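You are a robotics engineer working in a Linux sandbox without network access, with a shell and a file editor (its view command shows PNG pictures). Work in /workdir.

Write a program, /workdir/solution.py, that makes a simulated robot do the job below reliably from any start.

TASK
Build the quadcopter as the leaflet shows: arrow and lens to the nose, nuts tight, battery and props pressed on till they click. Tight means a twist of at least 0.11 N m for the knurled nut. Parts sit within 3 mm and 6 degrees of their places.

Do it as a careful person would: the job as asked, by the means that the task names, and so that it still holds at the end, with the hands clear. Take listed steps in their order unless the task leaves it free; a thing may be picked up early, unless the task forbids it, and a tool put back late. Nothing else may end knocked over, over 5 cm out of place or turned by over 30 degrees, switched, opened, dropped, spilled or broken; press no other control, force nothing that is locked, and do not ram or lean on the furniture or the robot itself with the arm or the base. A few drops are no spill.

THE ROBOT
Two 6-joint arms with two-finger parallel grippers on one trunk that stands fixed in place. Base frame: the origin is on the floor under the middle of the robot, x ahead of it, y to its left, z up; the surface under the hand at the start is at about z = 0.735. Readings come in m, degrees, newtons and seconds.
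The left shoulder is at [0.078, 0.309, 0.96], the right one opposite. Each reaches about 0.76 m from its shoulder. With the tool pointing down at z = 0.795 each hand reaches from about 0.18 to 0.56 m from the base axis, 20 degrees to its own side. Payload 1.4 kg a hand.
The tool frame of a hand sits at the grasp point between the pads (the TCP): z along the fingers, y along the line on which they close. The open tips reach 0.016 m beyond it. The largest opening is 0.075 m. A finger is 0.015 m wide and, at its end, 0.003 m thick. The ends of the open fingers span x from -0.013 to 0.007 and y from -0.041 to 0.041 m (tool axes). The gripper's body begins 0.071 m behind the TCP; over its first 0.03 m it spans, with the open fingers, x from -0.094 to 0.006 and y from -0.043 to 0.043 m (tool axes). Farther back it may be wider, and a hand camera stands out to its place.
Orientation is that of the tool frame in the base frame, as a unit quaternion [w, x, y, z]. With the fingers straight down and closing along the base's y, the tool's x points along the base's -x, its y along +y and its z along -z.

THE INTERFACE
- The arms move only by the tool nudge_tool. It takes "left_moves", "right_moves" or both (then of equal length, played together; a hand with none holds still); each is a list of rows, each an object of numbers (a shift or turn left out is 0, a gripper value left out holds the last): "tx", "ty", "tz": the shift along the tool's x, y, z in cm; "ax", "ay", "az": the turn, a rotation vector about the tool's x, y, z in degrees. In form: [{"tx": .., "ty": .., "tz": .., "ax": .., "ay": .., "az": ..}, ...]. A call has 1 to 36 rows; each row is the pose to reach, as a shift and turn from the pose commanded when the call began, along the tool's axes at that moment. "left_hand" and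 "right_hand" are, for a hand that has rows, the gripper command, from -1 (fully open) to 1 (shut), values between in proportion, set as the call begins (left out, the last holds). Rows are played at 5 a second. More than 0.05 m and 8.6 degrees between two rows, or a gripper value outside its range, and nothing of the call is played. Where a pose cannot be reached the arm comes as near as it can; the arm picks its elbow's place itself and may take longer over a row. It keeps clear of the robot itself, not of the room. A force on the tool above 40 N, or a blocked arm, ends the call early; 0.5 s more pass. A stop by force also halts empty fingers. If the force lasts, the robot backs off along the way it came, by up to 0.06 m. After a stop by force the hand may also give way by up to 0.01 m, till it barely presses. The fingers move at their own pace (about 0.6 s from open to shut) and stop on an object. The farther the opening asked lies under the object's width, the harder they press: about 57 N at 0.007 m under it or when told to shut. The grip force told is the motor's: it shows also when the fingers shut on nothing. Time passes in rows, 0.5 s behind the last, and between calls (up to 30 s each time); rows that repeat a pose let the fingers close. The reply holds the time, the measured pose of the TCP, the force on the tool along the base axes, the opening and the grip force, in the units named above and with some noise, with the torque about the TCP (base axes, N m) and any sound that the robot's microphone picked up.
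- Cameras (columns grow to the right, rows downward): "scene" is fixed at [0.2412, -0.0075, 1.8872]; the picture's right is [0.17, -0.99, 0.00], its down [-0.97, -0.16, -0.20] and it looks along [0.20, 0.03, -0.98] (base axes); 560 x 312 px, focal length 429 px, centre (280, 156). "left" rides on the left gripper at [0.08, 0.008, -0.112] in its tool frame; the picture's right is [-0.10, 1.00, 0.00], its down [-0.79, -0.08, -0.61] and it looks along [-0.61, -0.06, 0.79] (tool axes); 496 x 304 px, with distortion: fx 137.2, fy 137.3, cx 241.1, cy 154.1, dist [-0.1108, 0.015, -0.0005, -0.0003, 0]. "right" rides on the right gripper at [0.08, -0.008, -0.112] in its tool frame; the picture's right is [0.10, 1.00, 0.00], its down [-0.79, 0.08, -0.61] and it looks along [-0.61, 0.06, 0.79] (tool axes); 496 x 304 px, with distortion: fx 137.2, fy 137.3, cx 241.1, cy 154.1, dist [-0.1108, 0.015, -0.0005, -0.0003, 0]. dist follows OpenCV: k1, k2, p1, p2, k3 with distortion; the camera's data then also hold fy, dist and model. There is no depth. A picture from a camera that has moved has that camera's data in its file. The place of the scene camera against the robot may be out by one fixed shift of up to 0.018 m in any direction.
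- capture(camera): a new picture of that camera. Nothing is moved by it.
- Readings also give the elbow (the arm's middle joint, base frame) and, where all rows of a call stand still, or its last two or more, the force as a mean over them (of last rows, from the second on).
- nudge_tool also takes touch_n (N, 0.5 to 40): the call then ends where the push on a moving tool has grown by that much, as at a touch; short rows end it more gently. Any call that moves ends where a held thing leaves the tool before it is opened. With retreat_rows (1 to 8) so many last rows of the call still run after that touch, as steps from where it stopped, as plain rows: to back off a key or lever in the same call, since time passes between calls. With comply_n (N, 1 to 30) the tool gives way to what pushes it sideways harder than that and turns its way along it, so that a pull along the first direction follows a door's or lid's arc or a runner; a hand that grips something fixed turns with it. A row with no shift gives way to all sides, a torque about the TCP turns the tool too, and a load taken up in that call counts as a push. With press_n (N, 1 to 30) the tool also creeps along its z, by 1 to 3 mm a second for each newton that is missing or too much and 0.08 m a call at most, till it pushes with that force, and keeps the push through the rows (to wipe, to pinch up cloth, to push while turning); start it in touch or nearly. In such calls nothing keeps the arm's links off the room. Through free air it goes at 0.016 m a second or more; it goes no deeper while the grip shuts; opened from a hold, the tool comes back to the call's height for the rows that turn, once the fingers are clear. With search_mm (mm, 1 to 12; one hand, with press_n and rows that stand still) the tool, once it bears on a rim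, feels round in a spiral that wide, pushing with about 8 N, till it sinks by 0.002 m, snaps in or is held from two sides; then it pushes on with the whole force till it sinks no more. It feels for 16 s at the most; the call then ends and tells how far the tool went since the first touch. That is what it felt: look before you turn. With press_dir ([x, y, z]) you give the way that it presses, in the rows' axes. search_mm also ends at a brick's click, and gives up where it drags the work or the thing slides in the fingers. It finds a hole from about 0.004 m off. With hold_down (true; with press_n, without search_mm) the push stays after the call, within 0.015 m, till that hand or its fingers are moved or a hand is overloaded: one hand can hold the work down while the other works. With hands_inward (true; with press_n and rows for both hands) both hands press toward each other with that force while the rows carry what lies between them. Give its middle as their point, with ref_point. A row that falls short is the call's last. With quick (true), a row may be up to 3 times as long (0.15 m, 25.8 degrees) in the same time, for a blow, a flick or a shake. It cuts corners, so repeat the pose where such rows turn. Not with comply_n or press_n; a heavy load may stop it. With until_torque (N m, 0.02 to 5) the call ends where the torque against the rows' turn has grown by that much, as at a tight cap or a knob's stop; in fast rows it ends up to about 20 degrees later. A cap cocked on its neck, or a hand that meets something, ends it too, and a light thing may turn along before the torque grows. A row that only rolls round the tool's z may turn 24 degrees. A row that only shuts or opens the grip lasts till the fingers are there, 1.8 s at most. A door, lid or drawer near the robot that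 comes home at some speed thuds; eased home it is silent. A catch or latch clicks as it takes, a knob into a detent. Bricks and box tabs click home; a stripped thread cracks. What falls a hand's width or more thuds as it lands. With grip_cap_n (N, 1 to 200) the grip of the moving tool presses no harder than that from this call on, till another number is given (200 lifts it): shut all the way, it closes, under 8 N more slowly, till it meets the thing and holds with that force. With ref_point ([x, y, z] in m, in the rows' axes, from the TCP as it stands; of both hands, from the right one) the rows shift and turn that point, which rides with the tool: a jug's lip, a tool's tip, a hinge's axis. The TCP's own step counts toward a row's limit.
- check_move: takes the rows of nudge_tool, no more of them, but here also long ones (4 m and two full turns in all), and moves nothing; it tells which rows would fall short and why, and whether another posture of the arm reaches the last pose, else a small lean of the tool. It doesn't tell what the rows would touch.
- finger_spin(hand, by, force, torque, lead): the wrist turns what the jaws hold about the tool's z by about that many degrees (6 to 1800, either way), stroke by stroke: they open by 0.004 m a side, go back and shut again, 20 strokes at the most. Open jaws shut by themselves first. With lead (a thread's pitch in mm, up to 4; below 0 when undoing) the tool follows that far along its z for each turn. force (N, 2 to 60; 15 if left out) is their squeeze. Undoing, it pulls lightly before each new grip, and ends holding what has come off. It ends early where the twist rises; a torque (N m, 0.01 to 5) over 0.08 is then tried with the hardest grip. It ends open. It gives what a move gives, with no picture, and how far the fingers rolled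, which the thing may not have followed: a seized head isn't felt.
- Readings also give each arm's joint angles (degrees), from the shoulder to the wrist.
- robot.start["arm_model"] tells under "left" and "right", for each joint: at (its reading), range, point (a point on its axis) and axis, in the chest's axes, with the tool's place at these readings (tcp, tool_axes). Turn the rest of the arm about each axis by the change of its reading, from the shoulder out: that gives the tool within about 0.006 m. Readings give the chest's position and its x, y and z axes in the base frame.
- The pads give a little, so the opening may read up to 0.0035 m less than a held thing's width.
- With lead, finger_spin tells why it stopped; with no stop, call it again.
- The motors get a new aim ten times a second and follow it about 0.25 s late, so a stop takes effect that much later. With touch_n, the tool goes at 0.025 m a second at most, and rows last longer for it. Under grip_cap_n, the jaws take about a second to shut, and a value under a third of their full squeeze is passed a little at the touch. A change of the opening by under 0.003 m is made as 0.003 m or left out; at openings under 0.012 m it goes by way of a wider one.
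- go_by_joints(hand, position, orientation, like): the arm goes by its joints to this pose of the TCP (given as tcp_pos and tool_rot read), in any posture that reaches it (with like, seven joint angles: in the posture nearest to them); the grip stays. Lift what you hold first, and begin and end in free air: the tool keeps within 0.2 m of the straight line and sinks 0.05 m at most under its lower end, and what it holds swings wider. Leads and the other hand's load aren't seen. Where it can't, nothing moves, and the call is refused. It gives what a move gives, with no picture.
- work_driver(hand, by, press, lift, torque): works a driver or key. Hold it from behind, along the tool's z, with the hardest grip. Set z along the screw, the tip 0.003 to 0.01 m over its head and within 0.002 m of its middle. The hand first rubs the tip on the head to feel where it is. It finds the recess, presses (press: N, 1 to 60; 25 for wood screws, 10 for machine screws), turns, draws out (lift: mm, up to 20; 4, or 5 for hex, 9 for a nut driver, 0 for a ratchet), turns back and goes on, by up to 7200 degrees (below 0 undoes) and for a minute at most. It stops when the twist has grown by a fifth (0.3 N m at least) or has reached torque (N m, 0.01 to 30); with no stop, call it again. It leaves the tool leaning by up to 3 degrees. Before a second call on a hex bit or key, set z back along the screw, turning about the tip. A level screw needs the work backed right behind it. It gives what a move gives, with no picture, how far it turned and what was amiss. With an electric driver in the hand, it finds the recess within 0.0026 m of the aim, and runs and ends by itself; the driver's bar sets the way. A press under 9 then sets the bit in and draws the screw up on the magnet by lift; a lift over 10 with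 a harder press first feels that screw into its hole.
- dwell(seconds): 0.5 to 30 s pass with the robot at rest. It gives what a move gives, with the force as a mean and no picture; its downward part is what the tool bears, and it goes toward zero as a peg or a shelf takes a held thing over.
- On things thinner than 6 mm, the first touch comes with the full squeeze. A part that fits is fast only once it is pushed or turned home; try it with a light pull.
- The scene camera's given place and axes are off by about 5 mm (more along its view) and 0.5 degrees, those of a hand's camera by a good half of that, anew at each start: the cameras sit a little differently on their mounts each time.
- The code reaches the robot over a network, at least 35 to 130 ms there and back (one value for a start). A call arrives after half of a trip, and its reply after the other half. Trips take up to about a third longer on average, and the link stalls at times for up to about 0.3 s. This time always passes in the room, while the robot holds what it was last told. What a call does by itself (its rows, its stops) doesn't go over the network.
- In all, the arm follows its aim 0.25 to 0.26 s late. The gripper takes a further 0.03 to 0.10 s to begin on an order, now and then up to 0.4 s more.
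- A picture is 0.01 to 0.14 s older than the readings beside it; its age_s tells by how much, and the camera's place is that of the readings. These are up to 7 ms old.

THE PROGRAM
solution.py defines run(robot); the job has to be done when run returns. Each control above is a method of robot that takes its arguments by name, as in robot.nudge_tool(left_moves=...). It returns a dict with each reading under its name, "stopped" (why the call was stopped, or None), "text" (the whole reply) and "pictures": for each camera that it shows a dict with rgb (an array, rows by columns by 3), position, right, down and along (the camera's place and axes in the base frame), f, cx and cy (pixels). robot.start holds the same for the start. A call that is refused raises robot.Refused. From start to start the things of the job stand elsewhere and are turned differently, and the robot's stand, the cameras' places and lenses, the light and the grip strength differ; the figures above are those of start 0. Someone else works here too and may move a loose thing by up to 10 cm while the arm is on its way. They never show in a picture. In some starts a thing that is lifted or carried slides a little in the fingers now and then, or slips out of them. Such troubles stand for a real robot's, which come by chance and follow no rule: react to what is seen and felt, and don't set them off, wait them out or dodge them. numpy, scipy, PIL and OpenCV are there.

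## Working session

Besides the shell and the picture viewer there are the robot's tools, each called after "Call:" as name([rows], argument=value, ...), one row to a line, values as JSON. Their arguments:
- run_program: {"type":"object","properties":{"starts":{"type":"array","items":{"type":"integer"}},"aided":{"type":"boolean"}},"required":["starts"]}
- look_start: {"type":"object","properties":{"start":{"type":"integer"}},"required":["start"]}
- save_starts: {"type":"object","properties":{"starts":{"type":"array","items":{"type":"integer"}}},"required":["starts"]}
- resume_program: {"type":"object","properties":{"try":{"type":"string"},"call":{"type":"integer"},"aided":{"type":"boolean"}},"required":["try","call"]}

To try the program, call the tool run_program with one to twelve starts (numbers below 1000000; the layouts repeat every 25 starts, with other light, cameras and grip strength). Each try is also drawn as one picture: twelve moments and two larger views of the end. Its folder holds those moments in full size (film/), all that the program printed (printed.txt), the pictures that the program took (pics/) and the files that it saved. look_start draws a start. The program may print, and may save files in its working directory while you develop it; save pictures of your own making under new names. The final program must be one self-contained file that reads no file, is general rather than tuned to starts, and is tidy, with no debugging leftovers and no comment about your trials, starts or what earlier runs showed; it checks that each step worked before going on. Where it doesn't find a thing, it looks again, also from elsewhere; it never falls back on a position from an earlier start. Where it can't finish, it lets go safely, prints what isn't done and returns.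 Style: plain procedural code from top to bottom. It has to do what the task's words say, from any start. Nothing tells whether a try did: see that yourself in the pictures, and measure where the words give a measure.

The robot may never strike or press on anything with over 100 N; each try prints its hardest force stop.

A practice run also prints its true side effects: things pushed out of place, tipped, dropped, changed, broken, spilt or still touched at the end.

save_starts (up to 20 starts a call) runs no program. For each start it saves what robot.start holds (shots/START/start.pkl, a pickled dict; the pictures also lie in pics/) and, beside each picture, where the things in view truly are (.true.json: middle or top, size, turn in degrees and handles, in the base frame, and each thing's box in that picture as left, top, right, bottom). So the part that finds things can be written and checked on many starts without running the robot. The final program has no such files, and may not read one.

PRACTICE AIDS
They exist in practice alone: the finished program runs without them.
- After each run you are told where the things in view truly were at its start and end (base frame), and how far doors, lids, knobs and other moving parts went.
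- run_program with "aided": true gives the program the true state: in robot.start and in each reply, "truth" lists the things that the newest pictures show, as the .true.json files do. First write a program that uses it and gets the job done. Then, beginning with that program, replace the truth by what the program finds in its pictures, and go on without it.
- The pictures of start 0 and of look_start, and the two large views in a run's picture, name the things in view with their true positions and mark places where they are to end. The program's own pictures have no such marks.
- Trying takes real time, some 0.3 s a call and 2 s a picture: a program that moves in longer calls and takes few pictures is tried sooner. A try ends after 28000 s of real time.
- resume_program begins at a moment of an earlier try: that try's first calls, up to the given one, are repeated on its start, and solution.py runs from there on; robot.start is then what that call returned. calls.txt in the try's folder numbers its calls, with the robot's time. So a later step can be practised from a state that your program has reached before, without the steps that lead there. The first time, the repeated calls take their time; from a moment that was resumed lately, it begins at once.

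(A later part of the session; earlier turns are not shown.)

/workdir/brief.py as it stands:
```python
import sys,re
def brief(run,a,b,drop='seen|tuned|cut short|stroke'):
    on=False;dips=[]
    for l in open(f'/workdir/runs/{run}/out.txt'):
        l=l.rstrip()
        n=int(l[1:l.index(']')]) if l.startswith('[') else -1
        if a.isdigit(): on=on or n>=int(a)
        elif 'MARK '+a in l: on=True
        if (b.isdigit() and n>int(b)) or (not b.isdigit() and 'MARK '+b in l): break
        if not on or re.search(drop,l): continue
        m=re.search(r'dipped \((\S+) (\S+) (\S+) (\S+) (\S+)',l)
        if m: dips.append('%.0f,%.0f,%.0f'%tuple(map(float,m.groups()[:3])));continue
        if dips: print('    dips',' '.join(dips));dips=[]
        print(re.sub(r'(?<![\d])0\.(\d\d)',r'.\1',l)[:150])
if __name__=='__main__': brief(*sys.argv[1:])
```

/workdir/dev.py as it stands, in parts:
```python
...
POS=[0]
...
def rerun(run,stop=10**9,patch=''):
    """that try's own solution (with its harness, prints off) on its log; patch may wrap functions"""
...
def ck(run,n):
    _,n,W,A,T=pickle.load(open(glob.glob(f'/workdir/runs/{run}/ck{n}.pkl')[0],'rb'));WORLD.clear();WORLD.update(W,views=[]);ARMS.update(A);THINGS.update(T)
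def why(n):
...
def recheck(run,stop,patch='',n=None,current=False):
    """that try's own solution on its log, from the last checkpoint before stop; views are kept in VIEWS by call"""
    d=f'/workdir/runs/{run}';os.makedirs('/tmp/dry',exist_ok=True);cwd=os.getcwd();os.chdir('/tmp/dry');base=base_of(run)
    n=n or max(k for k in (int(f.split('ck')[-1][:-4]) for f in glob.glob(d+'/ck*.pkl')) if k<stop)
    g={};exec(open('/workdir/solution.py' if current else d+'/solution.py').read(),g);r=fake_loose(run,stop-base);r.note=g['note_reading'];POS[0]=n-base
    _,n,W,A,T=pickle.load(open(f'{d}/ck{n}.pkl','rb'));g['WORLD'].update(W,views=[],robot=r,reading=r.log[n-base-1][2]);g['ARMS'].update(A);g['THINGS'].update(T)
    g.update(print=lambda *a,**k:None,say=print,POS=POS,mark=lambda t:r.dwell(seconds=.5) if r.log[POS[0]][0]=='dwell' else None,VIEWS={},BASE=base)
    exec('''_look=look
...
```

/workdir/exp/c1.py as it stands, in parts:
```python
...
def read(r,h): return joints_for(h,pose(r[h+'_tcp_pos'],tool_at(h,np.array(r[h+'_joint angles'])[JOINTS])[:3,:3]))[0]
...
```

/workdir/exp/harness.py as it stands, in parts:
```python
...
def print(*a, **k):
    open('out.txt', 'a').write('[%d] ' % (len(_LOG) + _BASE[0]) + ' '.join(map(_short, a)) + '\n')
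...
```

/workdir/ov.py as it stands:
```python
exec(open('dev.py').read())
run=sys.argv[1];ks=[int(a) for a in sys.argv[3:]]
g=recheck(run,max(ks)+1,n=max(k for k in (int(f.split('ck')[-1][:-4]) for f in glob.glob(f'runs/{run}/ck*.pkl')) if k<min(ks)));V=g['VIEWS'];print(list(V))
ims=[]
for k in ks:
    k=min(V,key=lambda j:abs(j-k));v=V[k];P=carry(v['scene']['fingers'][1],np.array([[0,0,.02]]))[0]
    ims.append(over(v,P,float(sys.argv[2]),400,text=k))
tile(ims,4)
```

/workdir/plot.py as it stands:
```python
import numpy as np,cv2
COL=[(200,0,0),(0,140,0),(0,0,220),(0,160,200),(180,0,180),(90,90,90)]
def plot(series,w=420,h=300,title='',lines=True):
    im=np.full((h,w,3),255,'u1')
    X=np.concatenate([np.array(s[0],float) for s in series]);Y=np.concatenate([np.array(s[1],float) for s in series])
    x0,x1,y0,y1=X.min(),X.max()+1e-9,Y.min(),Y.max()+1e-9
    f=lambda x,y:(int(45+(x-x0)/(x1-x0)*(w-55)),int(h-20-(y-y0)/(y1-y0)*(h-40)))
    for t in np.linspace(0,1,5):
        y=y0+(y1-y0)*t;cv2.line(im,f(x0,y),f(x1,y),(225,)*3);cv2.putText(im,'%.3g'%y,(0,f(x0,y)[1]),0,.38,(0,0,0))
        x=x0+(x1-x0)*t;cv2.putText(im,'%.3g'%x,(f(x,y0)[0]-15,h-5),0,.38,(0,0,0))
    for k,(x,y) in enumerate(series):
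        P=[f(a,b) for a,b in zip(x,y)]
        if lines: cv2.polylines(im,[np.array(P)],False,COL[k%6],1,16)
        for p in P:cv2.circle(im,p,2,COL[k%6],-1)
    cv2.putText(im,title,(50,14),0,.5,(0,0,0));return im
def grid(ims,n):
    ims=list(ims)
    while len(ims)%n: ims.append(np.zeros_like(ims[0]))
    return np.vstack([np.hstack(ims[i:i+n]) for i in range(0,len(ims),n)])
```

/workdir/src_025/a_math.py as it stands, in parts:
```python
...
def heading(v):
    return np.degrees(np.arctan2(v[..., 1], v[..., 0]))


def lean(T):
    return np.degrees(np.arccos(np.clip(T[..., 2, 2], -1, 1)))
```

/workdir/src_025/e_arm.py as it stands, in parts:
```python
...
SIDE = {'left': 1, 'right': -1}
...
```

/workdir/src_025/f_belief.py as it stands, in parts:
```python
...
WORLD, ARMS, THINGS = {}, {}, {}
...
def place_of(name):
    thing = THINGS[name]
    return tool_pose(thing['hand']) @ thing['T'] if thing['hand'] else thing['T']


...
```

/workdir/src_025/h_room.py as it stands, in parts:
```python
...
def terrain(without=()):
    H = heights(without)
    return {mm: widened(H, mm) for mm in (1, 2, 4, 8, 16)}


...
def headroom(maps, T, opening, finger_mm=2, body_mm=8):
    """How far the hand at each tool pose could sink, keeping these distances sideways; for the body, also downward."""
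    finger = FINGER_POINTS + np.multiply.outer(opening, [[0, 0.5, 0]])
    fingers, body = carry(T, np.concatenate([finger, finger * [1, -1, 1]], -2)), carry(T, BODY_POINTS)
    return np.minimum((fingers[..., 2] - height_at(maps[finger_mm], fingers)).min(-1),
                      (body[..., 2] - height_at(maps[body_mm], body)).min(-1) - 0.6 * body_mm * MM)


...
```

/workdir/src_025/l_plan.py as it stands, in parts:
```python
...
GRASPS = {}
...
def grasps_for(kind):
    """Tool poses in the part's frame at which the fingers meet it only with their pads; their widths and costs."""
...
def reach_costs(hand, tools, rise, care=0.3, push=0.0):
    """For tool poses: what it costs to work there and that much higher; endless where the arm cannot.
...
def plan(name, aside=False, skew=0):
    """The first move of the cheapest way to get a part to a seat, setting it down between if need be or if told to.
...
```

View /workdir/v/a.png

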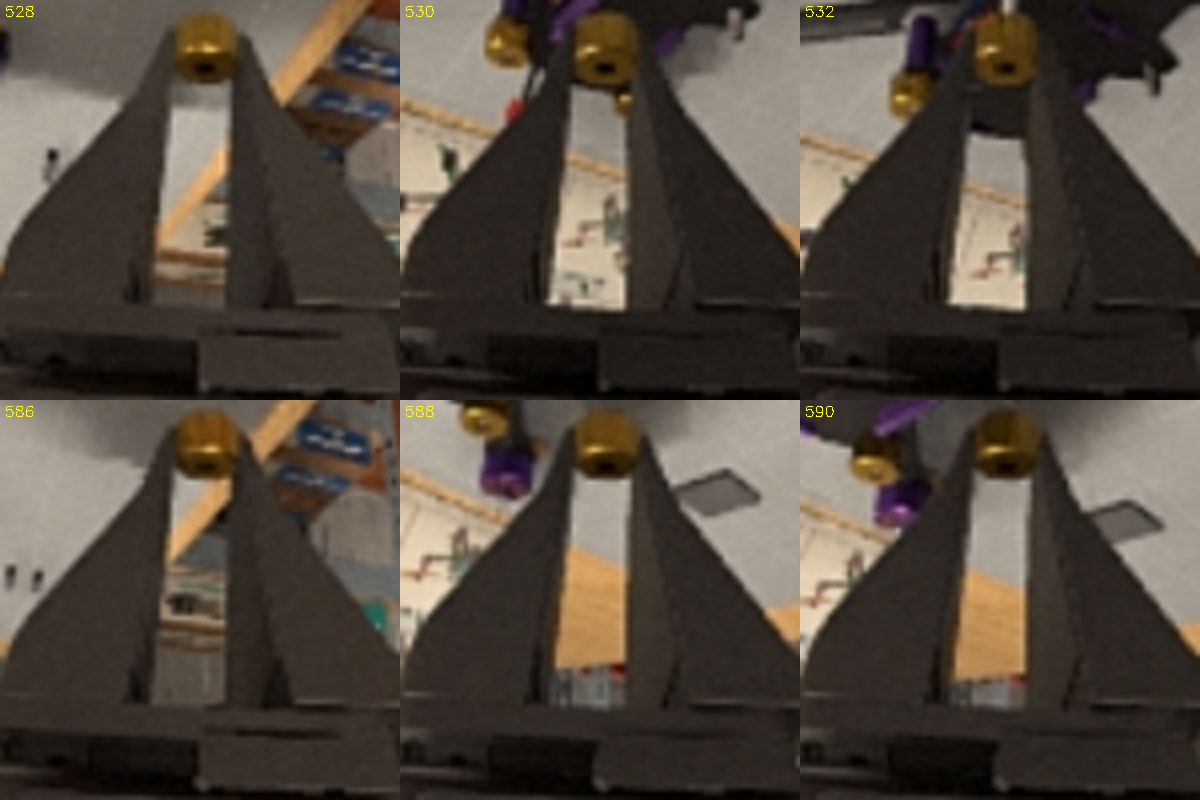

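```bash
cd /workdir && cat runs/025_start119/printed.txt | head; cat > t2.py <<'E'
exec(open('dev.py').read())
run='025_start119'
g=recheck(run,478,"print=say\ndbg=say",n=472);V=g['VIEWS'];print(list(V),POS)
E
time python3 t2.py 2>&1 | head -8; cat src/i_move.py
```

```text
NOPLAN nut 3 None
the arm is not where it was sent
the arm is not where it was sent
the arm is not where it was sent
the arm is not where it was sent
the arm is not where it was sent
the arm is not where it was sent
the arm is not where it was sent
# ---------------------------------------------------------------- moving arms with soft, sticky joints

STIFFNESS = np.radians([80, 80, 80, 10, 10, 10.0])
# A joint moves only when its command leads by some degrees: more under load, and not the same to both sides.
LOAD_FRICTION, SLACK = np.array([0, .12, 0, .5, 0, 0]), np.array([0, -.29, -.16, -.03, 0, 0])
PARKED = np.array([-15, 5, 95, 75, 90, 0.0])
OPEN = 0.075


def begin_arms(robot):
    """Each arm has its last command in joint angles, and what has been learnt about its friction."""
    WORLD['robot'] = robot
    for hand, arm in ARMS.items():
        arm['friction'] = np.array([.25, .13, .8, .6, .72, .7])
        set_command(hand)


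def set_command(hand):
    """Makes the commanded pose the measured one, so that both are known again."""
    T, q = tool_at(hand, ARMS[hand]['q']), ARMS[hand]['q']
    x, y, z, w = Rotation.from_matrix(T[:3, :3]).as_quat().tolist()
    ARMS[hand]['command'] = q
    try:
        note_reading(WORLD['robot'].go_by_joints(hand=hand, position=T[:3, 3].tolist(), orientation=[w, x, y, z],
                                                 like=np.insert(q, 2, 0).tolist()))
    except WORLD['robot'].Refused as refusal:
        print(f'The {hand} arm would not take its measured pose as a command: {refusal}')


def play(hand, commands, **options):
    """Plays joint commands as rows; tells whether all of them were played."""
    arm, rows, pace = ARMS[hand], [], 3 if options.get('quick') else 1
    for q in commands:
        last = rows[-1] if rows else arm['command']
        mm, degrees = gap_between(tool_at(hand, last), tool_at(hand, q))
        rows += list(np.linspace(last, q, 2 + int(max(mm / 42, degrees / 7.5) / pace))[1:])
    for first in range(0, len(rows), 36):
        part = rows[first:first + 36]
        steps = inverse(tool_at(hand, arm['command'])) @ tool_at(hand, part)
        steps = np.c_[steps[:, :3, 3] * 100, Rotation.from_matrix(steps[:, :3, :3]).as_rotvec(degrees=True)]
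        moves = [dict(zip(('tx', 'ty', 'tz', 'ax', 'ay', 'az'), step)) for step in steps.tolist()]
        try:
            reply = WORLD['robot'].nudge_tool(**{hand + '_moves': moves}, **options)
        except WORLD['robot'].Refused as refusal:
            reply = {**WORLD['reading'], 'heard': None, 'stopped': str(refusal)}
        note_reading(reply)
        arm['command'], WORLD['stopped'] = part[-1], reply['stopped'] or ''
        if reply['stopped'] or 'out of reach' in reply['text']:
            dbg('cut short:', reply['stopped'] or 'out of reach')
            set_command(hand)
            return False
    return True


def friction_band(hand, q):
    return ARMS[hand]['friction'] + LOAD_FRICTION * abs(weight_torques(hand, q))


def commands_along(hand, path):
    """Commands that drag the joints along a path; also the way that each one goes last, and where it should end.

    A joint that has nothing to do keeps its command, so that it cannot creep away.
    """
    at, way, commands, band = ARMS[hand]['q'], np.zeros(6), [], friction_band(hand, path[-1])
    kept = (ARMS[hand]['command'] - SLACK - at).clip(-0.7 * band, 0.7 * band)
    for q in path:
        way = np.where(abs(q - at) > 0.15, np.sign(q - at), way)
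        at = np.where((q - at) * way > 0, q, at)
        commands.append(at + SLACK + np.where(way, way * band, kept))
    return commands, way, at + kept * (way == 0)


def follow(hand, path, free=False, **options):
    """Moves along joint angles and ends with slack joints; a move through free air teaches about the friction."""
    arm, before = ARMS[hand], ARMS[hand]['q']
    commands, way, end = commands_along(hand, path)
    if not play(hand, commands + commands[-1:] * 2 + [end + SLACK] * 2, **options):
        return False
    miss = end - arm['q']
    if free and abs(miss).max() > 3.5:
        dbg('the arm is not where it was sent')
        set_command(hand)
        return False
    if free and arm['q'][2] > 55:
        moved = np.ptp(np.r_[[before], path], axis=0) > 2
        arm['friction'] = arm['friction'] + 0.1 * moved * way * miss.clip(-0.6, 0.6)
    return True


def slopes_at(hand, point):
    """How a point that rides with the tool shifts and turns, in the board's frame, for each degree of each joint."""
    stand, q = WORLD['stand'], ARMS[hand]['q']
    return both(stand[:3, :3]) @ joint_slopes(hand, q + angle_errors(hand, q), carry(inverse(stand), point[None])[0])


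def felt_force(hand):
    reading = WORLD['reading']
    return WORLD['stand'][:3, :3] @ reading.get(hand + '_mean force', reading[hand + '_wrist_force'])


def joint_line(hand, a, b, mm=30.0, degrees=6.0):
    """Joint angles from a (left out) to b, in steps that move the tool by no more than that."""
    far, turned = gap_between(tool_at(hand, a), tool_at(hand, b))
    return list(np.linspace(a, b, 2 + int(max(far / mm, turned / degrees, abs(b - a).max() / degrees)))[1:])


def risen(hand, q, height):
    """Joint angles with the tool that much higher, straight up as far as the arm reaches."""
    T = shifted(tool_at(hand, q), height * UP)
    straight = joints_for(hand, T)
    for share in (1, 0.6, 0.3, 0):
        other = q + share * (straight - q)
        if spare(other) > min(spare(q), 0) - 2.5:
            break
    for _ in range(2):
        other[1] += (T[2, 3] - tool_at(hand, other)[2, 3]) / joint_slopes(hand, other)[2, 1]
    return other


def rising(hand, q, height, mm=12.0):
    return [risen(hand, q, h) for h in np.linspace(0, height, 2 + int(height / MM / mm))[1:]]


def free_height(maps, hand, q):
    """How far the hand and its load are above all that is near them, at one set of readings or several."""
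    T, name = tool_pose(hand, q), held_by(hand)
    room = headroom(maps, T, max(ARMS[hand]['opening'], 0.04), 16, 16)
    if name:
        load = carry(T @ THINGS[name]['T'], SKIN[THINGS[name]['kind']][::3])
        room = np.minimum(room, (load[..., 2] - height_at(maps[16], load)).min(-1))
    return room


def travel(hand, goal, maps=None, **options):
    """Goes up, over and down to the joint readings of the goal, once the other hand is parked.

    A stop of one hand also changes the other one's command, so a hand that has been resting sets it anew.
    """
    for other in SIDE:
        if other != hand and abs(ARMS[other]['q'] - PARKED).max() > 6 and abs(goal - PARKED).max() > 1:
            travel(other, PARKED)
            set_command(hand)
    maps = maps or terrain()
    for _ in range(3):
        ends = ARMS[hand]['q'], np.asarray(goal, float)
        needs = [np.clip(0.02 - free_height(maps, hand, q), 0, 0.09) for q in ends]
        for extra in np.arange(0, 0.21, 0.02):
            up, down = ([q] + rising(hand, q, need + extra, 20) for q, need in zip(ends, needs))
            across = joint_line(hand, up[-1], down[-1])
            if free_height(maps, hand, np.array(across)).min() > 0.012:
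                break
        if follow(hand, up[1:] + across + down[-2::-1], True, **options):
            return True
        if WORLD['stopped']:
            return False
    return False


def grip_value(opening):
    return float(np.clip(1 - 2 * opening / OPEN, -1, 1))


def set_jaws(hand, opening, **options):
    return play(hand, [ARMS[hand]['command']] * 6, **{hand + '_hand': grip_value(opening)}, **options)


def look(hand):
    view = digest(hand, WORLD['robot'].capture(camera=hand)['pictures'][hand])
    WORLD['views'] = WORLD['views'][-23:] + [view]
    return view


def pointing(hand, target, tilt, roll=0, swing=0):
    """Tool axes that lean outward from the shoulder toward a point."""
    toward = heading(target - carry(WORLD['stand'], shoulder(hand)[None])[0])
    return turn(2, toward + np.asarray(swing)) @ turn(1, -np.asarray(tilt)) @ turn(2, roll) @ DOWN


def viewing_angles(hand, target, distance, maps, swing=0, least_tilt=0):
    """Readings at which the hand points at a target from that far off, leaning as little as it can."""
    tilt, swings, back = (v.ravel() for v in np.meshgrid(
        np.arange(least_tilt, 66, 5.0), swing * np.array([1, 0.5, 0]), distance + np.arange(0, 0.2, 0.02)))
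    R = pointing(hand, target, tilt, 0, swings)
    T = pose(target - back[:, None] * R[:, :, 2], R)
    q = readings_for(hand, T)
    cost = tilt + abs(swings - swing) + back / MM
    for i in np.argsort(cost):
        if spare(q[i]) > 6 and wrist_over_table(T[i]) and headroom(maps, T[i], OPEN, 16, 16) > 0.02 and T[i, 2, 3] > 0.085:
            return q[i]
    return None
real	0m53.808s
user	0m52.978s
sys	0m1.288s
```

```bash
cd /workdir && cat tp.py; cat src/h_room.py; nproc; free -g
```

```text
# offline plan test: tp.py N... (foundN.pkl) or tp.py runs/X/ckN.pkl ...
exec(open("td.py").read())
say=print;OUT=[]
def print(*a):
    if a[0]=='NOPLAN': OUT.append('**NONE '+a[1]+'**')
    if a[0]=='PLAN': OUT.append('%s:%.1f%s%.0f>%.0f%s'%(a[1].replace(' prop','').replace(' ','')[:3]+a[1][-1]*a[1][-1].isdigit(),a[5],a[2][0].upper(),a[7],a[8],'m' if 'arm' in a[1] and a[6]>20 else '' if a[3] is not False else '_'))
def mark(*a): pass
def take(name,move): OUT.append('<skew%d>'%move['skew']) if move['skew'] else 0;return True
def set_down(name,T): THINGS[name]['T']=rested(THINGS[name]['kind'],T)
def square_up(*a): pass
def fasten(name):
    t=THINGS[name];t['T']=goal_of(name)
    if t['kind']=='nut':
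        a=best_arc(name);OUT.append("**NOSWING**" if a is None else "[%s%d/%.0f]"%(a["hand"][0],a["start"]-a["end"],180-lean(a["grasp"])))
    t.update(placed=True,fast=True)
def setup(s):
    begin_belief(fake('011_start1').start);WORLD.pop('bare',0)
    if s.isdigit():
        WORLD['stand'],th,err=pickle.load(open('found%s.pkl'%s,'rb'))
        for h in ARMS: ARMS[h]['errors']=err[h]
        for n,(T,k) in th.items(): THINGS[n].update(T=T,known=k)
    else:
        _,n,W,A,T=pickle.load(open(s,'rb'));WORLD.update(W);ARMS.update(A);THINGS.update(T)
    THINGS['frame'].update(placed=True,seat=np.eye(4))
def find_again(name): OUT.append('**LOST '+name+'**');return False
if __name__=='__main__':
  for s in sys.argv[1:]:
    setup(s);t0=time.time();OUT.clear();build()
    say(s,-WORLD['stand'][:2,3],'%.0f s'%(time.time()-t0),' '.join(OUT),flush=True)
# ---------------------------------------------------------------- heights of all that stands on the table

MAP_CORNER, MAP_SIZE = np.array([-0.5, -0.75]), (900, 1500)
TABLE_TOP = -0.012
STAND = np.array([-0.14, 0.2, 0.009])


def top_heights(shape, T):
    """The cells (1 mm) that a shape covers, and the height of its top there."""
    corners = carry(T, shape['points'])[:, :2]
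    low = np.maximum(((corners.min(0) - MAP_CORNER) / MM).astype(int) - 1, 0)
    high = np.minimum(((corners.max(0) - MAP_CORNER) / MM).astype(int) + 3, MAP_SIZE)
    cells = np.mgrid[low[0]:max(high[0], low[0] + 1), low[1]:max(high[1], low[1] + 1)].reshape(2, -1).T
    eye = np.r_[corners.mean(0), 8.0]
    rays = unit(np.c_[MAP_CORNER + cells * MM, np.full(len(cells), 0.02)] - eye)
    depth, met = cast([(shape, T)], eye, rays)[:2]
    met = (met == 0) & (cells < MAP_SIZE).all(1)
    return tuple(cells[met].T), eye[2] + rays[met, 2] * depth[met]


def bare_heights():
    """The table with the board, its pads, stand and pegs, the leaflet, the shelves and the robot's own platform."""
    x, y = MAP_CORNER[:, None, None] + np.mgrid[:MAP_SIZE[0], :MAP_SIZE[1]] * MM
    H = np.where((x > -0.2133) & (x < 0.1733) & (abs(y) < 0.448), 0, TABLE_TOP).astype(np.float32)
    H[np.hypot(abs(x) - MOTOR * MM, abs(y) - MOTOR * MM) < 0.0125] = 0.003
    H[(abs(abs(x + 0.0025) - 0.0425) < 0.02) & (abs(y - 0.2) < 0.02)] = 0.0055
    H[np.hypot(x - STAND[0], y - STAND[1]) < 0.0175] = STAND[2]
    for px, py in [(-175 + 46 * i, -355) for i in range(4)] + [(a, b) for a in (-100, -160) for b in (-172, -232)]:
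        H[np.hypot(x - px * MM, y - py * MM) < 0.0025] = 0.004
    H = np.where(abs(y) < 0.225, np.maximum(H, (x - 0.212) * 2.2), H)
    H[x < -0.27] = -0.1
    H[y > 0.65] = 0.6
    H[x < WORLD['stand'][0, 3] + 0.175] = 0.15
    return H.astype(np.float32)


def heights(without=()):
    if 'bare' not in WORLD:
        WORLD['bare'] = bare_heights()
    H = WORLD['bare'].copy()
    for name, thing in THINGS.items():
        if thing['known'] and not thing['hand'] and name not in without:
            if 'tops' not in thing or np.greater(gap_between(thing['tops'][0], thing['T']), 0.4).any():
                thing['tops'] = (thing['T'],) + top_heights(SHAPES[thing['kind']], thing['T'])
            _, cells, top = thing['tops']
            H[cells] = np.maximum(H[cells], top)
    return H


def height_at(H, points):
    cells = np.rint((points[..., :2] - MAP_CORNER) / MM).astype(np.int32)
    return H[cells[..., 0].clip(0, MAP_SIZE[0] - 1), cells[..., 1].clip(0, MAP_SIZE[1] - 1)]


def widened(H, mm):
    """The heights with everything grown sideways by about that much."""
    square = int(round(mm * 0.45))
    H = cv2.dilate(H, np.ones((2 * square + 1, 2 * square + 1), np.uint8))
    return cv2.dilate(H, cv2.getStructuringElement(cv2.MORPH_CROSS, (3, 3)), iterations=mm - square)


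def terrain(without=()):
    H = heights(without)
    return {mm: widened(H, mm) for mm in (1, 2, 4, 8, 16)}


FINGER_LEVELS = [-60, -40, -20, 0, 16]
FINGER_SIZES = [-50, -38, -24, -13.5, -5], [10, 10, 10, 7.4, 5.8], [27, 17.5, 6.5, 4.4, 3.2]


def finger_points():
    """Points over the skin of the finger at positive y, with the jaws shut."""
    points = []
    for z in np.r_[16:-20:-3.0, -20:-61:-4.0]:
        x0, x1, thick = (np.interp(z, FINGER_LEVELS, v) for v in FINGER_SIZES)
        points += [(x, thick, z) for x in np.linspace(x0, x1, 2 + int((x1 - x0) / 4))]
        points += [(x, y, z) for x in (x0, x1) for y in np.arange(0, thick - 1, 3)]
    return np.array(points) * MM


def body_points():
    """Points over the gripper's body, the wrist and the camera on its stalk."""
    box = [(x, y, z) for x in np.linspace(-94, 10, 9) for y in np.linspace(-46, 46, 8) for z in (-70, -85, -101)
           if z == -70 or x in (-94, 10) or abs(y) == 46]
    box += [(x, y, -55) for x in (-94, -78, -62) for y in np.linspace(-46, 46, 8)]
    box += [(x, y, z) for x, z in ((-46, -36), (-56, -44)) for y in np.linspace(-30, 30, 7)]
    wrist = [(x, y, z) for x, y in ring(-44, 0, 36, 12) for z in (-120, -150, -180, -205)]
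    ball = unit(np.mgrid[-1:2, -1:2, -1:2].reshape(3, -1).T) * 17
    camera = np.r_[ball + [82, 8, -114], ball + [82, -8, -114], np.linspace([10, 0, -106], [70, 0, -112], 6)]
    return np.r_[box, wrist, camera] * MM


FINGER_POINTS, BODY_POINTS = finger_points(), body_points()


def headroom(maps, T, opening, finger_mm=2, body_mm=8):
    """How far the hand at each tool pose could sink, keeping these distances sideways; for the body, also downward."""
    finger = FINGER_POINTS + np.multiply.outer(opening, [[0, 0.5, 0]])
    fingers, body = carry(T, np.concatenate([finger, finger * [1, -1, 1]], -2)), carry(T, BODY_POINTS)
    return np.minimum((fingers[..., 2] - height_at(maps[finger_mm], fingers)).min(-1),
                      (body[..., 2] - height_at(maps[body_mm], body)).min(-1) - 0.6 * body_mm * MM)


def wrist_over_table(T):
    """Whether the forearm's end keeps away from the shelves beside the table at each tool pose."""
    return abs(T[..., 1, :] @ [-0.044, 0, -0.24, 1]) < 0.55


def skin_points(shape, spacing=0.003):
    """Points along all edges of a shape."""
    A, B = shape['points'][shape['edges'][:, 0]], shape['points'][shape['edges'][:, 1]]
    points = np.concatenate([np.linspace(a, b, 2 + int(np.linalg.norm(b - a) / spacing)) for a, b in zip(A, B)])
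    return points[np.unique(np.rint(points / spacing * 3), axis=0, return_index=True)[1]]


SKIN = {kind: skin_points(SHAPES[kind]) for kind in KIT}
WEIGHT_AT = {kind: SHAPES[kind]['middle'] * [0, 0, 0.9] + [0.066 * (kind == 'arm'), 0, 0] for kind in KIT}


def rested(kind, T, H=None):
    """The pose near T in which a part lies at rest on the heights H, or on level ground."""
    for _ in range(4):
        points, centre = carry(T, SKIN[kind]), T[:3, 3] + T[:3, :3] @ WEIGHT_AT[kind]
        arms, ground = points - centre, 0 if H is None else height_at(H, points)
        rise = np.c_[np.ones(len(points)), arms[:, 1], -arms[:, 0]]
        sink, *tilt = linprog([1, 0, 0], -rise, points[:, 2] - ground, bounds=[(-1, 1), (-.12, .12), (-.12, .12)]).x
        step = np.r_[0, 0, sink, tilt, 0]
        T = nudged(T, lever(centre, T[:3, 3]) @ step)
        if np.abs(tilt).max() < 0.01:
            break
    return T
2
               total        used        free      shared  buff/cache   available
Mem:               3           0           3           0           0           3
Swap:              0           0           0
```

```bash
cd /workdir && cat > t2.py <<'E'
exec(open('dev.py').read())
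ck('025_start119',472)
for n,t in THINGS.items():
    if 'nut' in n: print(n,t['T'][:3,3]*1e3,t['T'][:3,2],t['placed'])
_cm=cheapest_moves;cnt=[0]
def cheapest_moves(*a):
    cnt[0]+=1;r=_cm(*a);cnt.append(r[1]);return r
_rng=np.random.default_rng
for seed in range(4):
    np.random.default_rng=lambda s:_rng(seed)
    cnt[:]=[0];t0=time.time()
    m=plan('nut 3');print(seed,cnt[0],cnt[-1],m and (m['hand'],m['steps'],m['cost']),time.time()-t0)
E
time python3 t2.py
```

```text
nut 1 [ 27.86 -30.2   40.1 ] [0. 0. 1.] True
nut 2 [30.2  27.6  39.98] [0. 0. 1.] True
nut 3 [-226.73 -102.8    -3.99] [ 1.  0. -0.] False
nut 4 [-184.67  -66.38   -0.01] [ 0. -0.  1.] False
0 3 inf None 10.249649286270142
1 3 inf None 9.700749635696411
2 3 inf None 10.280301809310913
3 3 inf None 9.858734846115112
real	0m40.713s
user	0m40.845s
sys	0m0.232s
```

```bash
cd /workdir && cat > t2.py <<'E'
exec(open('dev.py').read())
ck('025_start119',472)
why('nut 3')
n='nut 3';G,w,c=grasps_for('nut');maps=terrain([n]);T=place_of(n)
for hand in SIDE:
    r=reach_costs(hand,T@G,.02);ok=np.isfinite(r)
    h=headroom(maps,T@G[ok],w[ok]+.005,1);i=np.argsort(-h)[:8]
    print(hand,h[i]*1e3,180-lean(T@G[ok][i]),w[ok][i])
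print(WORLD['stand'][:3,3],heading(WORLD['stand'][:3,0]))
E
time python3 t2.py; python3 brief.py 025_start142 640 700 | cut -c1-170 | grep -v back
```

```text
nut 3 [-226.73 -102.8    -3.99] 90 90 3700
left pick 240 0 seats 207 204 | 207 204 | 207 204 | 207 204 | 128 114 | 128 114 | 128 114 | 128 114 | 
right pick 264 0 seats 390 361 | 390 361 | 390 361 | 390 361 | 494 478 | 494 478 | 494 478 | 494 478 | 
left [-10.47 -10.55 -10.64 -10.74 -10.75 -10.87 -11.   -11.14] [13.67 18.67 23.67 10.41 28.67 33.67 38.67 43.67] [0.01 0.01 0.01 0.02 0.01 0.01 0.01 0.01]
right [ -9.95 -10.19 -10.35 -10.41 -10.42 -10.48 -10.59 -10.71] [10.88 15.67  3.67  1.36  1.36  8.67 13.67 18.67] [0.02 0.02 0.01 0.01 0.01 0.01 0.01 0.01]
[-0.51  0.07 -0.75] 0.11985317591599236
[641] TEXT stopped in row 6 (left hand): the torque grew by the amount asked; the commanded pose is now the measured one
[643]   resists? 1.2 (-.28 -1.7 .53 -.77 -1.8 -1.2) (.05 -.04 .23) (2.1 -1.1 -.07)
[647] seated? 27 .81 (.04 -.32 -.84 -.00 -.00 .13)
[648] MARK nut 4 t=1770 real=5152
[648] PLAN nut 4 right False 2 4.5 16.5 7.1 60
[652] there? 20 .29 .63 ((.40 90 (7.5 1.0)))
[656] PLAN nut 4 right False 3 9.8 16.5 35 16.1
[658] there? 23 .34 .44 ((.60 90 (8.4 60)))
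[662] PLAN nut 4 right False 2 4.3 16.5 6.3 60
[664] there? 20 .46 .56 ((.38 90 (7.0 .29)))
[667] down (1.1 -.59 -1.6 -.07 -.04 -.08) (-.92 -.31 1.4) (20 41 106 40 90 17.9)
[671] lifted (16.8 .87 .34) 14.7 (1.4 .55)
[676] there? 26 .89 .98 ((.98 .40 (.44 85)))
[676] PLAN nut 4 left (-29 29) 1 1.6 16.5 35 35
[680] there? 24 .90 .86 ((.87 .08 (.34 86)))
[683] down (-.69 .98 -1.4 .28 .30 -.17) (-1.2 1.6 -.81) (31 27 127 12.3 124 68)
[687] lifted (29 .84 .82) 15.8 (1.0 .63)
[689] over (27 .77 .31) (968 .73 9.0) (.17 -2.0 27 -.02 .04 .17) (32 49 70 25 91 .67)
    dips -0,-1,-3 0,-0,-6
[697]    down (1.1 -.86 -.48 -.34 -.12 -.04) (.70 -.10 .21)
real	0m2.230s
user	0m2.531s
sys	0m0.068s
```

```bash
cd /workdir && sed -n '254,262p' runs/025_start119/out.txt; ls -la runs/025_start119/ck472.pkl runs/025_start119/ck396.pkl; diff <(cat src/*.py) <(sed '/^def report/,$d' runs/025_start119/solution.py) | head -20; cat > t2.py <<'E'
exec(open('dev.py').read())
for k in (41,321,396,472,576):
    ck('025_start119',k)
    print(k,[(n,(t['T'][:3,3]*1e3).round(1),t['T'][:3,2].round(1)) for n,t in THINGS.items() if n in('nut 3','nut 4')])
E
python3 t2.py
```

```text
[467]   resists? 1.3 (0.11 -1.9 0.96 -1.0 1.7 1.7) (0.02 0.02 0.22) (1.3 -0.10 -0.18)
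[471] seated? 26 0.61 (0.30 -0.14 -0.50 -0.00 0.00 0.47)
[472] MARK nut 3 t=1215 real=3349
[472] PLAN nut 3 left False 3 5.3 16.5 15.2 15.5
[477] there? 18.3 0.55 0.32 ((0.58 0.25 (9.0 111)))
[477] PLAN nut 3 right (-29 -29) 1 1.8 16.5 10.0 9.9
[482] there? 28 0.12 0.42 ((0.57 90 (9.4 110)))
[486] PLAN nut 3 left False 3 5.1 16.5 15.3 15.5
[491] there? 18.4 0.55 0.46 ((0.43 0.12 (8.9 103)))
-rw-r--r-- 1 agent agent 241255 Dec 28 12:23 runs/025_start119/ck396.pkl
-rw-r--r-- 1 agent agent 241640 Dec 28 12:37 runs/025_start119/ck472.pkl
41 [('nut 3', array([-226.7, -102.8,   -3.8]), array([1., 0., 0.])), ('nut 4', array([-183.6,  -65.4,    0. ]), array([-0., -0.,  1.]))]
321 [('nut 3', array([-226.7, -102.8,   -4. ]), array([ 1.,  0., -0.])), ('nut 4', array([-184.6,  -66.3,    0. ]), array([-0., -0.,  1.]))]
396 [('nut 3', array([-226.7, -102.8,   -4. ]), array([ 1.,  0., -0.])), ('nut 4', array([-184.7,  -66.4,    0. ]), array([ 0., -0.,  1.]))]
472 [('nut 3', array([-226.7, -102.8,   -4. ]), array([ 1.,  0., -0.])), ('nut 4', array([-184.7,  -66.4,   -0. ]), array([ 0., -0.,  1.]))]
576 [('nut 3', array([-30.5, -28.3,  40.2]), array([0., 0., 1.])), ('nut 4', array([-184.7,  -66.4,    0.1]), array([ 0., -0.,  1.]))]
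```

```bash
cd /workdir && tail -1 runs/025_start119/out.txt; cat > t3.py <<'E'
exec(open('dev.py').read())
patch='''
_plan=plan
def plan(name,*a):
    m=_plan(name,*a)
    say(POS[0],name,a,m and (m['hand'],m['steps'],m['cost']),flush=True)
    if name=='nut 3':
        pickle.dump(({k:v for k,v in WORLD.items() if k not in('robot','views')},ARMS,THINGS,GRASPS,m),open('/tmp/live.pkl','wb'))
    return m
'''
g=rerun('025_start119',473,patch)
E
nohup python3 t3.py > /tmp/t3.out 2>&1 &
python3 brief.py 025_start123 255 420 | cut -c1-170 | head -60
```

```text
[1022] real 5953 s cpu 222 s
[258] PLAN arm 4 right (-29 -29) 1 2.0 16.0 20.0 20.0
[260] there? 139 .81 .68 ((.68 .54 (.38 .47)))
[263] down (.76 .76 -.60 -.00 -.29 .27) (-1.6 -.32 2.0) (26 36 110 19.7 79 -34)
[267] lifted (136 .76 1.5) 14.8 (.74 .86)
[269] over (123 .66 .17) (585 .89 1.5) (1.8 .65 26 -.07 -.48 -.03) (19.5 45 73 44 82 -22)
    dips -2,-0,-6
[275]    down (-.02 .54 28 -.06 .17 -.04) (.80 .51 -.39)
[276]    down (-.88 .15 16.5 -.05 -.14 .03) (1.0 .81 -.69)
[277]    down (-.20 .05 3.8 -.06 .18 -.04) (-.01 -.40 .80)
[278]    down (.07 .68 .33 -.05 -.13 .03) (-.20 -.00 -.30)
[281] seated? 122 .71 (-.68 .47 -.28 -.55 -.08 .09)
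[282] MARK clamp t=633 real=1248
[282] PLAN clamp right (.00 .00) 1 2.1 13.4 30 30
[284] there? 127 .73 .27 ((.28 1.1 (5.2 1.1)))
[287] down (.82 -1.3 -.15 .12 -.08 -.11) (-1.9 -1.5 -.12) (49 52 79 19.6 93 5.1)
[291] lifted (102 .63 1.7) 12.9 (.41 1.6)
[293] over (100 .70 .55) (838 .87 4.2) (-1.9 -7.3 21 -.32 .49 -.72) (20 47 73 34 78 -21)
    dips -1,-1,-3 -1,-1,-8
[301]    down (-.06 -1.6 23 .07 .01 -.11) (.41 .10 -1.1)
[302]    down (.39 -1.3 11.0 -.01 .21 -.11) (-1.1 -.31 -.61)
[303]    down (-.34 -1.0 .98 .09 -.06 -.00) (.20 1.1 -1.1)
[306] seated? 99 .90 (-.41 -.65 .42 -.34 .49 .23)
[307] MARK driver t=682 real=1389
[307] PLAN driver left False 2 3.5 44 25 30
[311] there? 121 .67 .49 ((.51 9.6 (.73 5.0)))
[314] down (.06 .42 .11 .09 .09 -.05) (1.5 -.79 -.98) (23 63 58 39 98 8.1)
[318] lifted (135 .53 .48) 43 (.44 .55)
[323] there? 128 .79 .55 ((.55 .19 (.04 .21)))
[323] PLAN driver right (.00 .00) 1 1.9 44 35 35
[327] there? 135 .93 .61 ((.61 .19 (.30 .19)))
[330] down (2.2 -1.0 -.49 -.16 -.01 -.18) (.02 -.60 -1.4) (43 51 86 11.3 77 -18.6)
[334] lifted (141 .72 3.1) 43 (.56 .97)
[336] over (142 .52 .60) (1134 .81 8.2) (-4.1 .30 21 -.45 .92 .11) (27 56 63 31 106 25)
    dips 4,2,5 2,2,-1 -2,0,-5
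[349]    down (-1.4 1.3 4.2 .11 .11 .25) (-.10 -.70 .70)
[350]    down (-.92 -.06 .19 -.02 -.18 -.02) (-1.7 -.41 -.32)
[353] seated? 128 .69 (-1.0 -.52 .20 -.37 -.47 -.34)
[354] MARK camera t=784 real=1735
[354] PLAN camera left False 2502 4.8 31 50 50
[358] there? 68 .79 .70 ((.71 .38 (.51 2.5)))
[361] down (-1.0 -.49 .00 .05 -.09 -.18) (-.58 -.41 -1.0) (-4.2 79 37 19.2 72 -17.1)
[364] the fingers have met something beside camera
[366] PLAN camera left False 2502 7.3 31 50 50
[368] there? 58 .79 .69 ((.70 .28 (.89 3.9)))
[371] down (-.91 .42 .44 .01 -.14 -.15) (-.48 -.00 -1.3) (-4.3 79 36 19.5 72 -17.1)
[374] the fingers have met something beside camera
[376] PLAN camera left False 2502 9.8 31 50 50
[378] there? 58 .75 .67 ((.69 .22 (.23 3.3)))
[381] down (1.0 1.1 1.1 .03 -.12 .13) (-.90 -.51 .39) (-4.3 78 38 18.5 71 -17.1)
[384] the fingers have met something beside camera
[386] PLAN camera left False 2502 12.3 31 50 50
[388] there? 57 .78 .68 ((.69 .34 (.19 3.2)))
[391] down (-.78 -1.2 -1.5 -.00 -.01 -.11) (1.4 -.39 .52) (-4.2 79 36 19.6 71 -17.1)
[394] the fingers have met something beside camera
[396] PLAN camera left False 2502 14.8 31 50 50
[398] there? 56 .90 .64 ((.65 .41 (.24 3.9)))
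[401] down (-1.3 .15 -1.3 -.04 .28 .11) (-.59 -.41 -.21) (-4.3 79 36 19.0 72 -17.1)
[404] the fingers have met something beside camera
[406] PLAN camera left False 2502 17.2 31 50 50
[408] there? 57 .82 .69 ((.69 .39 (.22 3.3)))
```

```bash
cd /workdir && grep -n MARK runs/025_start124/out.txt | tail -6; python3 brief.py 025_start124 "orange prop 1" 2000 'tuned|cut short|stroke|    rub' | cut -c1-170 | head -120
```

```text
267:[534] MARK nut 3 t=1308 real=3210
358:[692] MARK nut 4 t=1736 real=4280
399:[749] MARK battery t=1906 real=4766
414:[780] MARK green prop 1 t=1970 real=4860
459:[877] MARK orange prop 1 t=2161 real=5195
625:[1261] MARK end t=2926 real=6525
[877] MARK orange prop 1 t=2161 real=5195
[877] PLAN orange prop 1 right (95 -95) 1 2.2 14.4 14.8 15.0
[881] there? 90 .99 .62 ((.61 .18 (.92 1.6)))
[884] down (1.8 -.36 .40 .02 .13 -.35) (.02 .40 -1.1) (-35 29 128 32 78 53)
[888] lifted (88 .92 2.0) 14.1 (1.4 .71)
[891] over (87 .70 .20) (223 .95 1.3) (-1.5 .89 24 .01 .85 -.20) (29 62 49 64 103 -107)
[893]  seen (86 .45 .16) (216 .90 3.6) (.00 .00)
    dips 0,-1,-1 0,-1,-1
[908] over (87 .67 .28) (224 .94 1.3) (-.75 2.4 27 -.03 .51 .12) (29 62 48 64 103 -107)
[910]  seen (85 .50 .13) (209 .92 .79) (-.00 .00)
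    dips -1,-3,0 -0,-3,-0
[936] over (86 .67 .27) (225 .96 2.3) (1.1 1.5 27 -.12 -.07 -.11) (29 62 48 63 104 -108)
[938]  seen (86 .56 .49) (205 .94 2.4) (.00 .00)
    dips -4,-2,-1 -3,-2,-0
[963] over (86 .69 .24) (229 .93 1.4) (-1.2 4.0 24 -.13 .32 -.02) (29 63 48 63 104 -108)
[965]  seen (85 .56 .18) (218 .91 .64) (.00 .00)
    dips -3,-1,-0 -3,-1,-1
[976] over (87 .70 .40) (228 .96 1.6) (.32 1.9 21 -.31 .55 .01) (29 64 47 64 104 -108)
[978]  seen (85 .47 .16) (220 .92 .40) (-.00 .00)
    dips -3,-3,0 -3,-3,-0
[1008] over (86 .70 .25) (230 .92 2.0) (-1.0 2.7 24 .07 .01 -.75) (29 63 48 63 103 -108)
[1010]  seen (85 .62 .30) (228 .90 1.7) (-.00 -.00)
    dips -2,-1,-2 -2,-1,-2
[1028] over (86 .64 .28) (241 .92 1.6) (1.0 3.2 24 .14 .37 -.01) (29 64 47 63 103 -110)
[1030]  seen (86 .57 .29) (228 .90 1.1) (-.00 .00)
    dips 0,-2,0 0,-2,-0
[1048] over (86 .71 .75) (242 .92 .34) (2.9 .51 26 .09 -.14 .11) (29 63 48 63 103 -110)
[1050]  seen (85 .61 .42) (222 .89 1.2) (.00 .00)
    dips -5,-0,0 -5,-1,-0
[1076] over (86 .68 .52) (244 .93 .68) (2.4 2.6 29 .35 -.28 .35) (29 63 48 63 103 -109)
[1078]  seen (85 .55 .43) (226 .91 1.7) (.00 .00)
    dips -2,-1,-2 -3,-1,-2
[1089] over (86 .71 .67) (242 .93 1.3) (.14 2.4 23 -.09 .29 .12) (29 63 47 63 103 -109)
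[1091]  seen (85 .52 .51) (236 .88 1.0) (.00 -.00)
    dips -2,-1,-3
[1098]    down (-1.7 -.74 3.1 -1.0 .32 -.20) (-.13 1.2 3.7)
[1099]   pressed 16 16 (1.1 1.8 9.3 -.47 -.23 -.28) (-2.8 -.96 .77) 13.9
[1100]   pressed 24 24 (.68 3.0 7.5 .20 -.41 -.24) (1.8 2.6 3.7) 13.9
[1101] TEXT stopped in row 7 (right hand): the arm was blocked; the commanded pose is now the measured one
[1102]   pressed 31 26 (.31 3.7 7.4 .12 -.68 -.06) (-1.7 -.58 1.1) 13.9
[1103] TEXT stopped in row 7 (right hand): the arm was blocked; the commanded pose is now the measured one
[1104]   pressed 38 26 (.53 3.9 7.6 .32 -1.2 .02) (-.60 -.19 .19) 13.9
[1105] TEXT stopped in row 7 (right hand): the arm was blocked; the commanded pose is now the measured one
[1106]   pressed 44 26 (.28 4.3 7.6 .41 -1.2 .22) (.29 -.00 .70) 13.9
[1110] seated? 93 .63 (2.6 6.3 8.1 .66 -1.2 1.6)
[1110] PLAN orange prop 1 right (95 -95) 1 3.0 14.4 26 25
[1112] there? 98 .27 .07 ((-.01 117 (13.6 117)))
[1160] PLAN orange prop 1 right False 2 5.2 14.4 21 50
[1162] there? 103 .61 .34 ((.41 41 (2.2 11.0)))
[1165] down (-.94 .52 2.8 .27 .13 .25) (-.39 .10 -.31) (24 80 16.4 66 95 -12.5)
[1166] down (-1.4 -.62 -12.8 -.68 .70 .16) (-1.8 -.78 -.02) (23 77 17.9 67 94 -12.6)
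[1167] down (-1.5 .69 3.5 .02 .57 .23) (-1.9 -.78 .08) (24 76 24 62 95 -12.6)
[1168] the fingers have met something beside orange prop 1
[1170] PLAN orange prop 1 left False 2 6.7 14.4 42 50
[1174] there? 95 .08 -.12 ((-.21 157 (13.9 162)))
[1261] MARK end t=2926 real=6525
[1263] Not done: green prop 2, orange prop 1, orange prop 2.
[1263] real 6528 s cpu 253 s
```

```bash
cd /workdir && python3 brief.py 025_start124 891 1000 'cut short|stroke' | cut -c1-130 | head -100; cat /tmp/t3.out | tail -3
```

```text
[891] over (87 .70 .20) (223 .95 1.3) (-1.5 .89 24 .01 .85 -.20) (29 62 49 64 103 -107)
[893]  seen (86 .45 .16) (216 .90 3.6) (.00 .00)
[895]   tuned 2 (.19 .19 .27) (4.3 2.5 16.0 -.17 -.91 .38)
    dips 0,-1,-1 0,-1,-1
[898]     rub 3.6 .59 -.92 .44 (-.46 -.99 3.5)
[899]     rub -.51 .18 -1.0 .68 (-2.3 1.1 4.4)
[900]     rub 5.5 1.6 -1.0 .60 (.44 -1.7 2.7)
[901]     rub .41 .91 -1.2 .89 (-2.1 1.9 4.9)
[902]     rub 5.0 1.7 -1.00 .84 (-2.0 -2.1 2.7)
[903]     rub -6.1 2.1 -1.2 .72 (-1.0 .72 4.3)
[904]     rub 5.9 5.3 -1.0 .61 (-.36 -.08 4.5)
[908] over (87 .67 .28) (224 .94 1.3) (-.75 2.4 27 -.03 .51 .12) (29 62 48 64 103 -107)
[910]  seen (85 .50 .13) (209 .92 .79) (-.00 .00)
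[913]   tuned 3 (.17 .20 .02) (4.1 2.2 14.5 -.67 -1.0 -.02)
    dips -1,-3,0 -0,-3,-0
[916]     rub 2.1 -1.2 -.91 .53 (-1.2 -1.1 2.4)
[917]     rub -2.1 -1.4 -.65 .67 (-.64 3.0 5.4)
[918]     rub 2.7 -.94 -1.1 .77 (-1.6 -1.3 4.7)
[919]     rub -2.2 -1.5 -1.3 .90 (-3.3 .86 7.2)
[920]     rub 2.7 -.76 -1.2 .99 (-2.1 -1.9 4.3)
[921]     rub -3.3 -.84 -1.1 1.0 (-2.6 2.0 7.4)
[922]     rub 2.4 .20 -1.1 1.2 (-2.4 -2.3 3.7)
[923]     rub -3.4 -.60 -1.4 1.2 (-3.6 1.8 9.4)
[924]     rub 2.7 .52 -1.1 1.3 (-1.7 -2.9 3.3)
[925]     rub -3.1 -.20 -1.5 1.3 (-2.7 3.0 9.5)
[926]     rub 2.6 .71 -.97 1.3 (-1.4 -2.5 4.2)
[927]     rub -3.3 .13 -1.6 1.3 (-4.4 2.5 10.1)
[928]     rub 2.4 1.2 -1.2 1.3 (-1.5 -2.7 3.8)
[929]     rub -3.6 .34 -1.6 1.3 (-6.1 2.0 11.0)
[930]     rub 4.3 3.7 -1.2 1.3 (-2.2 -1.2 3.4)
[931]     rub -1.6 3.0 -1.9 1.3 (-6.0 2.0 10.6)
[932]     rub .46 9.2 -7.0 1.3 (.34 -2.9 2.0)
[936] over (86 .67 .27) (225 .96 2.3) (1.1 1.5 27 -.12 -.07 -.11) (29 62 48 63 104 -108)
[938]  seen (86 .56 .49) (205 .94 2.4) (.00 .00)
[946]   tuned 7 (2.2 .01 .06) (3.4 2.3 15.0 -.33 .48 .09)
    dips -4,-2,-1 -3,-2,-0
[949]     rub 2.4 -3.2 -.96 .52 (1.2 -.51 3.0)
[950]     rub -2.4 -3.6 -1.4 .63 (-3.9 -.24 4.1)
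[951]     rub 2.2 -2.5 -1.6 .76 (-2.7 -2.6 5.3)
[952]     rub -2.5 -3.2 -1.6 .87 (-2.0 1.0 6.8)
[953]     rub 2.5 -2.3 -1.5 .98 (-.69 -1.3 5.6)
[954]     rub -3.1 -3.0 -2.0 1.1 (-4.0 1.4 10.4)
[955]     rub 2.1 -2.1 -1.6 1.2 (-1.4 -1.7 5.2)
[956]     rub -3.7 -2.5 -1.8 1.2 (-3.4 1.8 8.7)
[957]     rub 7.6 3.6 -1.9 1.0 (.13 -1.4 4.3)
[958]     rub -4.6 3.5 -1.8 .98 (-3.2 .95 5.5)
[959]     rub 3.6 5.5 -2.0 1.0 (-.36 -.79 3.7)
[963] over (86 .69 .24) (229 .93 1.4) (-1.2 4.0 24 -.13 .32 -.02) (29 63 48 63 104 -108)
[965]  seen (85 .56 .18) (218 .91 .64) (.00 .00)
[969]   tuned 4 (.06 .54 .03) (3.2 2.5 12.0 -.36 .04 .07)
    dips -3,-1,-0 -3,-1,-1
[972]     rub 4.5 -2.1 -4.0 .38 (-3.5 -2.3 2.3)
[976] over (87 .70 .40) (228 .96 1.6) (.32 1.9 21 -.31 .55 .01) (29 64 47 64 104 -108)
[978]  seen (85 .47 .16) (220 .92 .40) (-.00 .00)
[980]   tuned 2 (.22 .48 .08) (4.3 2.0 16.8 -1.1 -.44 -.11)
    dips -3,-3,0 -3,-3,-0
[983]     rub 2.3 -3.6 -.92 .52 (-1.5 -.68 2.6)
[984]     rub -1.9 -4.2 -.88 .67 (-.95 .62 4.1)
[985]     rub 2.5 -3.2 -.98 .78 (-1.4 -2.1 4.0)
[986]     rub -2.1 -4.0 -1.0 .91 (-4.3 .16 5.1)
[987]     rub 2.9 -3.0 -1.1 1.00 (.72 -.50 5.3)
[988]     rub -2.3 -3.7 -1.4 1.1 (-2.7 1.9 8.8)
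[989]     rub 2.8 -2.6 -1.4 1.2 (-1.4 -2.4 4.8)
[990]     rub -3.1 -3.6 -1.3 1.3 (-5.2 1.1 7.8)
[991]     rub 2.8 -2.1 -1.2 1.3 (.02 -1.2 4.9)
[992]     rub -3.4 -3.5 -1.7 1.3 (-6.2 2.4 8.7)
[993]     rub 2.4 -2.3 -1.3 1.3 (-1.2 -2.2 4.8)
[994]     rub -3.7 -3.0 -1.4 1.3 (-4.6 1.6 9.2)
[995]     rub 2.3 -1.5 -1.0 1.3 (-1.4 -.67 6.7)
[996]     rub -3.5 -2.9 -1.8 1.3 (-5.8 1.8 8.2)
[997]     rub 2.5 -1.4 -1.4 1.3 (-.42 -.97 8.5)
[998]     rub -3.9 -2.6 -1.8 1.3 (-6.9 1.3 8.4)
[999]     rub 2.4 -1.1 -1.5 1.3 (-2.1 -2.5 6.4)
[1000]     rub -3.8 -2.4 -1.8 1.3 (-6.6 1.3 10.6)
41 driver (True,) ('right', 2, np.float64(2.560896635055542))
57 arm 1 (False,) ('right', 1, np.float64(2.3542073369026184))
```

```bash
cd /workdir && python3 ov.py 025_start124 .07 891 893 910 938 1010 1078 1091 1110
```

```text
[881, 883, 888, 891, 893, 908, 910, 936, 938, 963, 965, 976, 978, 1008, 1010, 1028, 1030, 1048, 1050, 1076, 1078, 1089, 1091, 1110]
```

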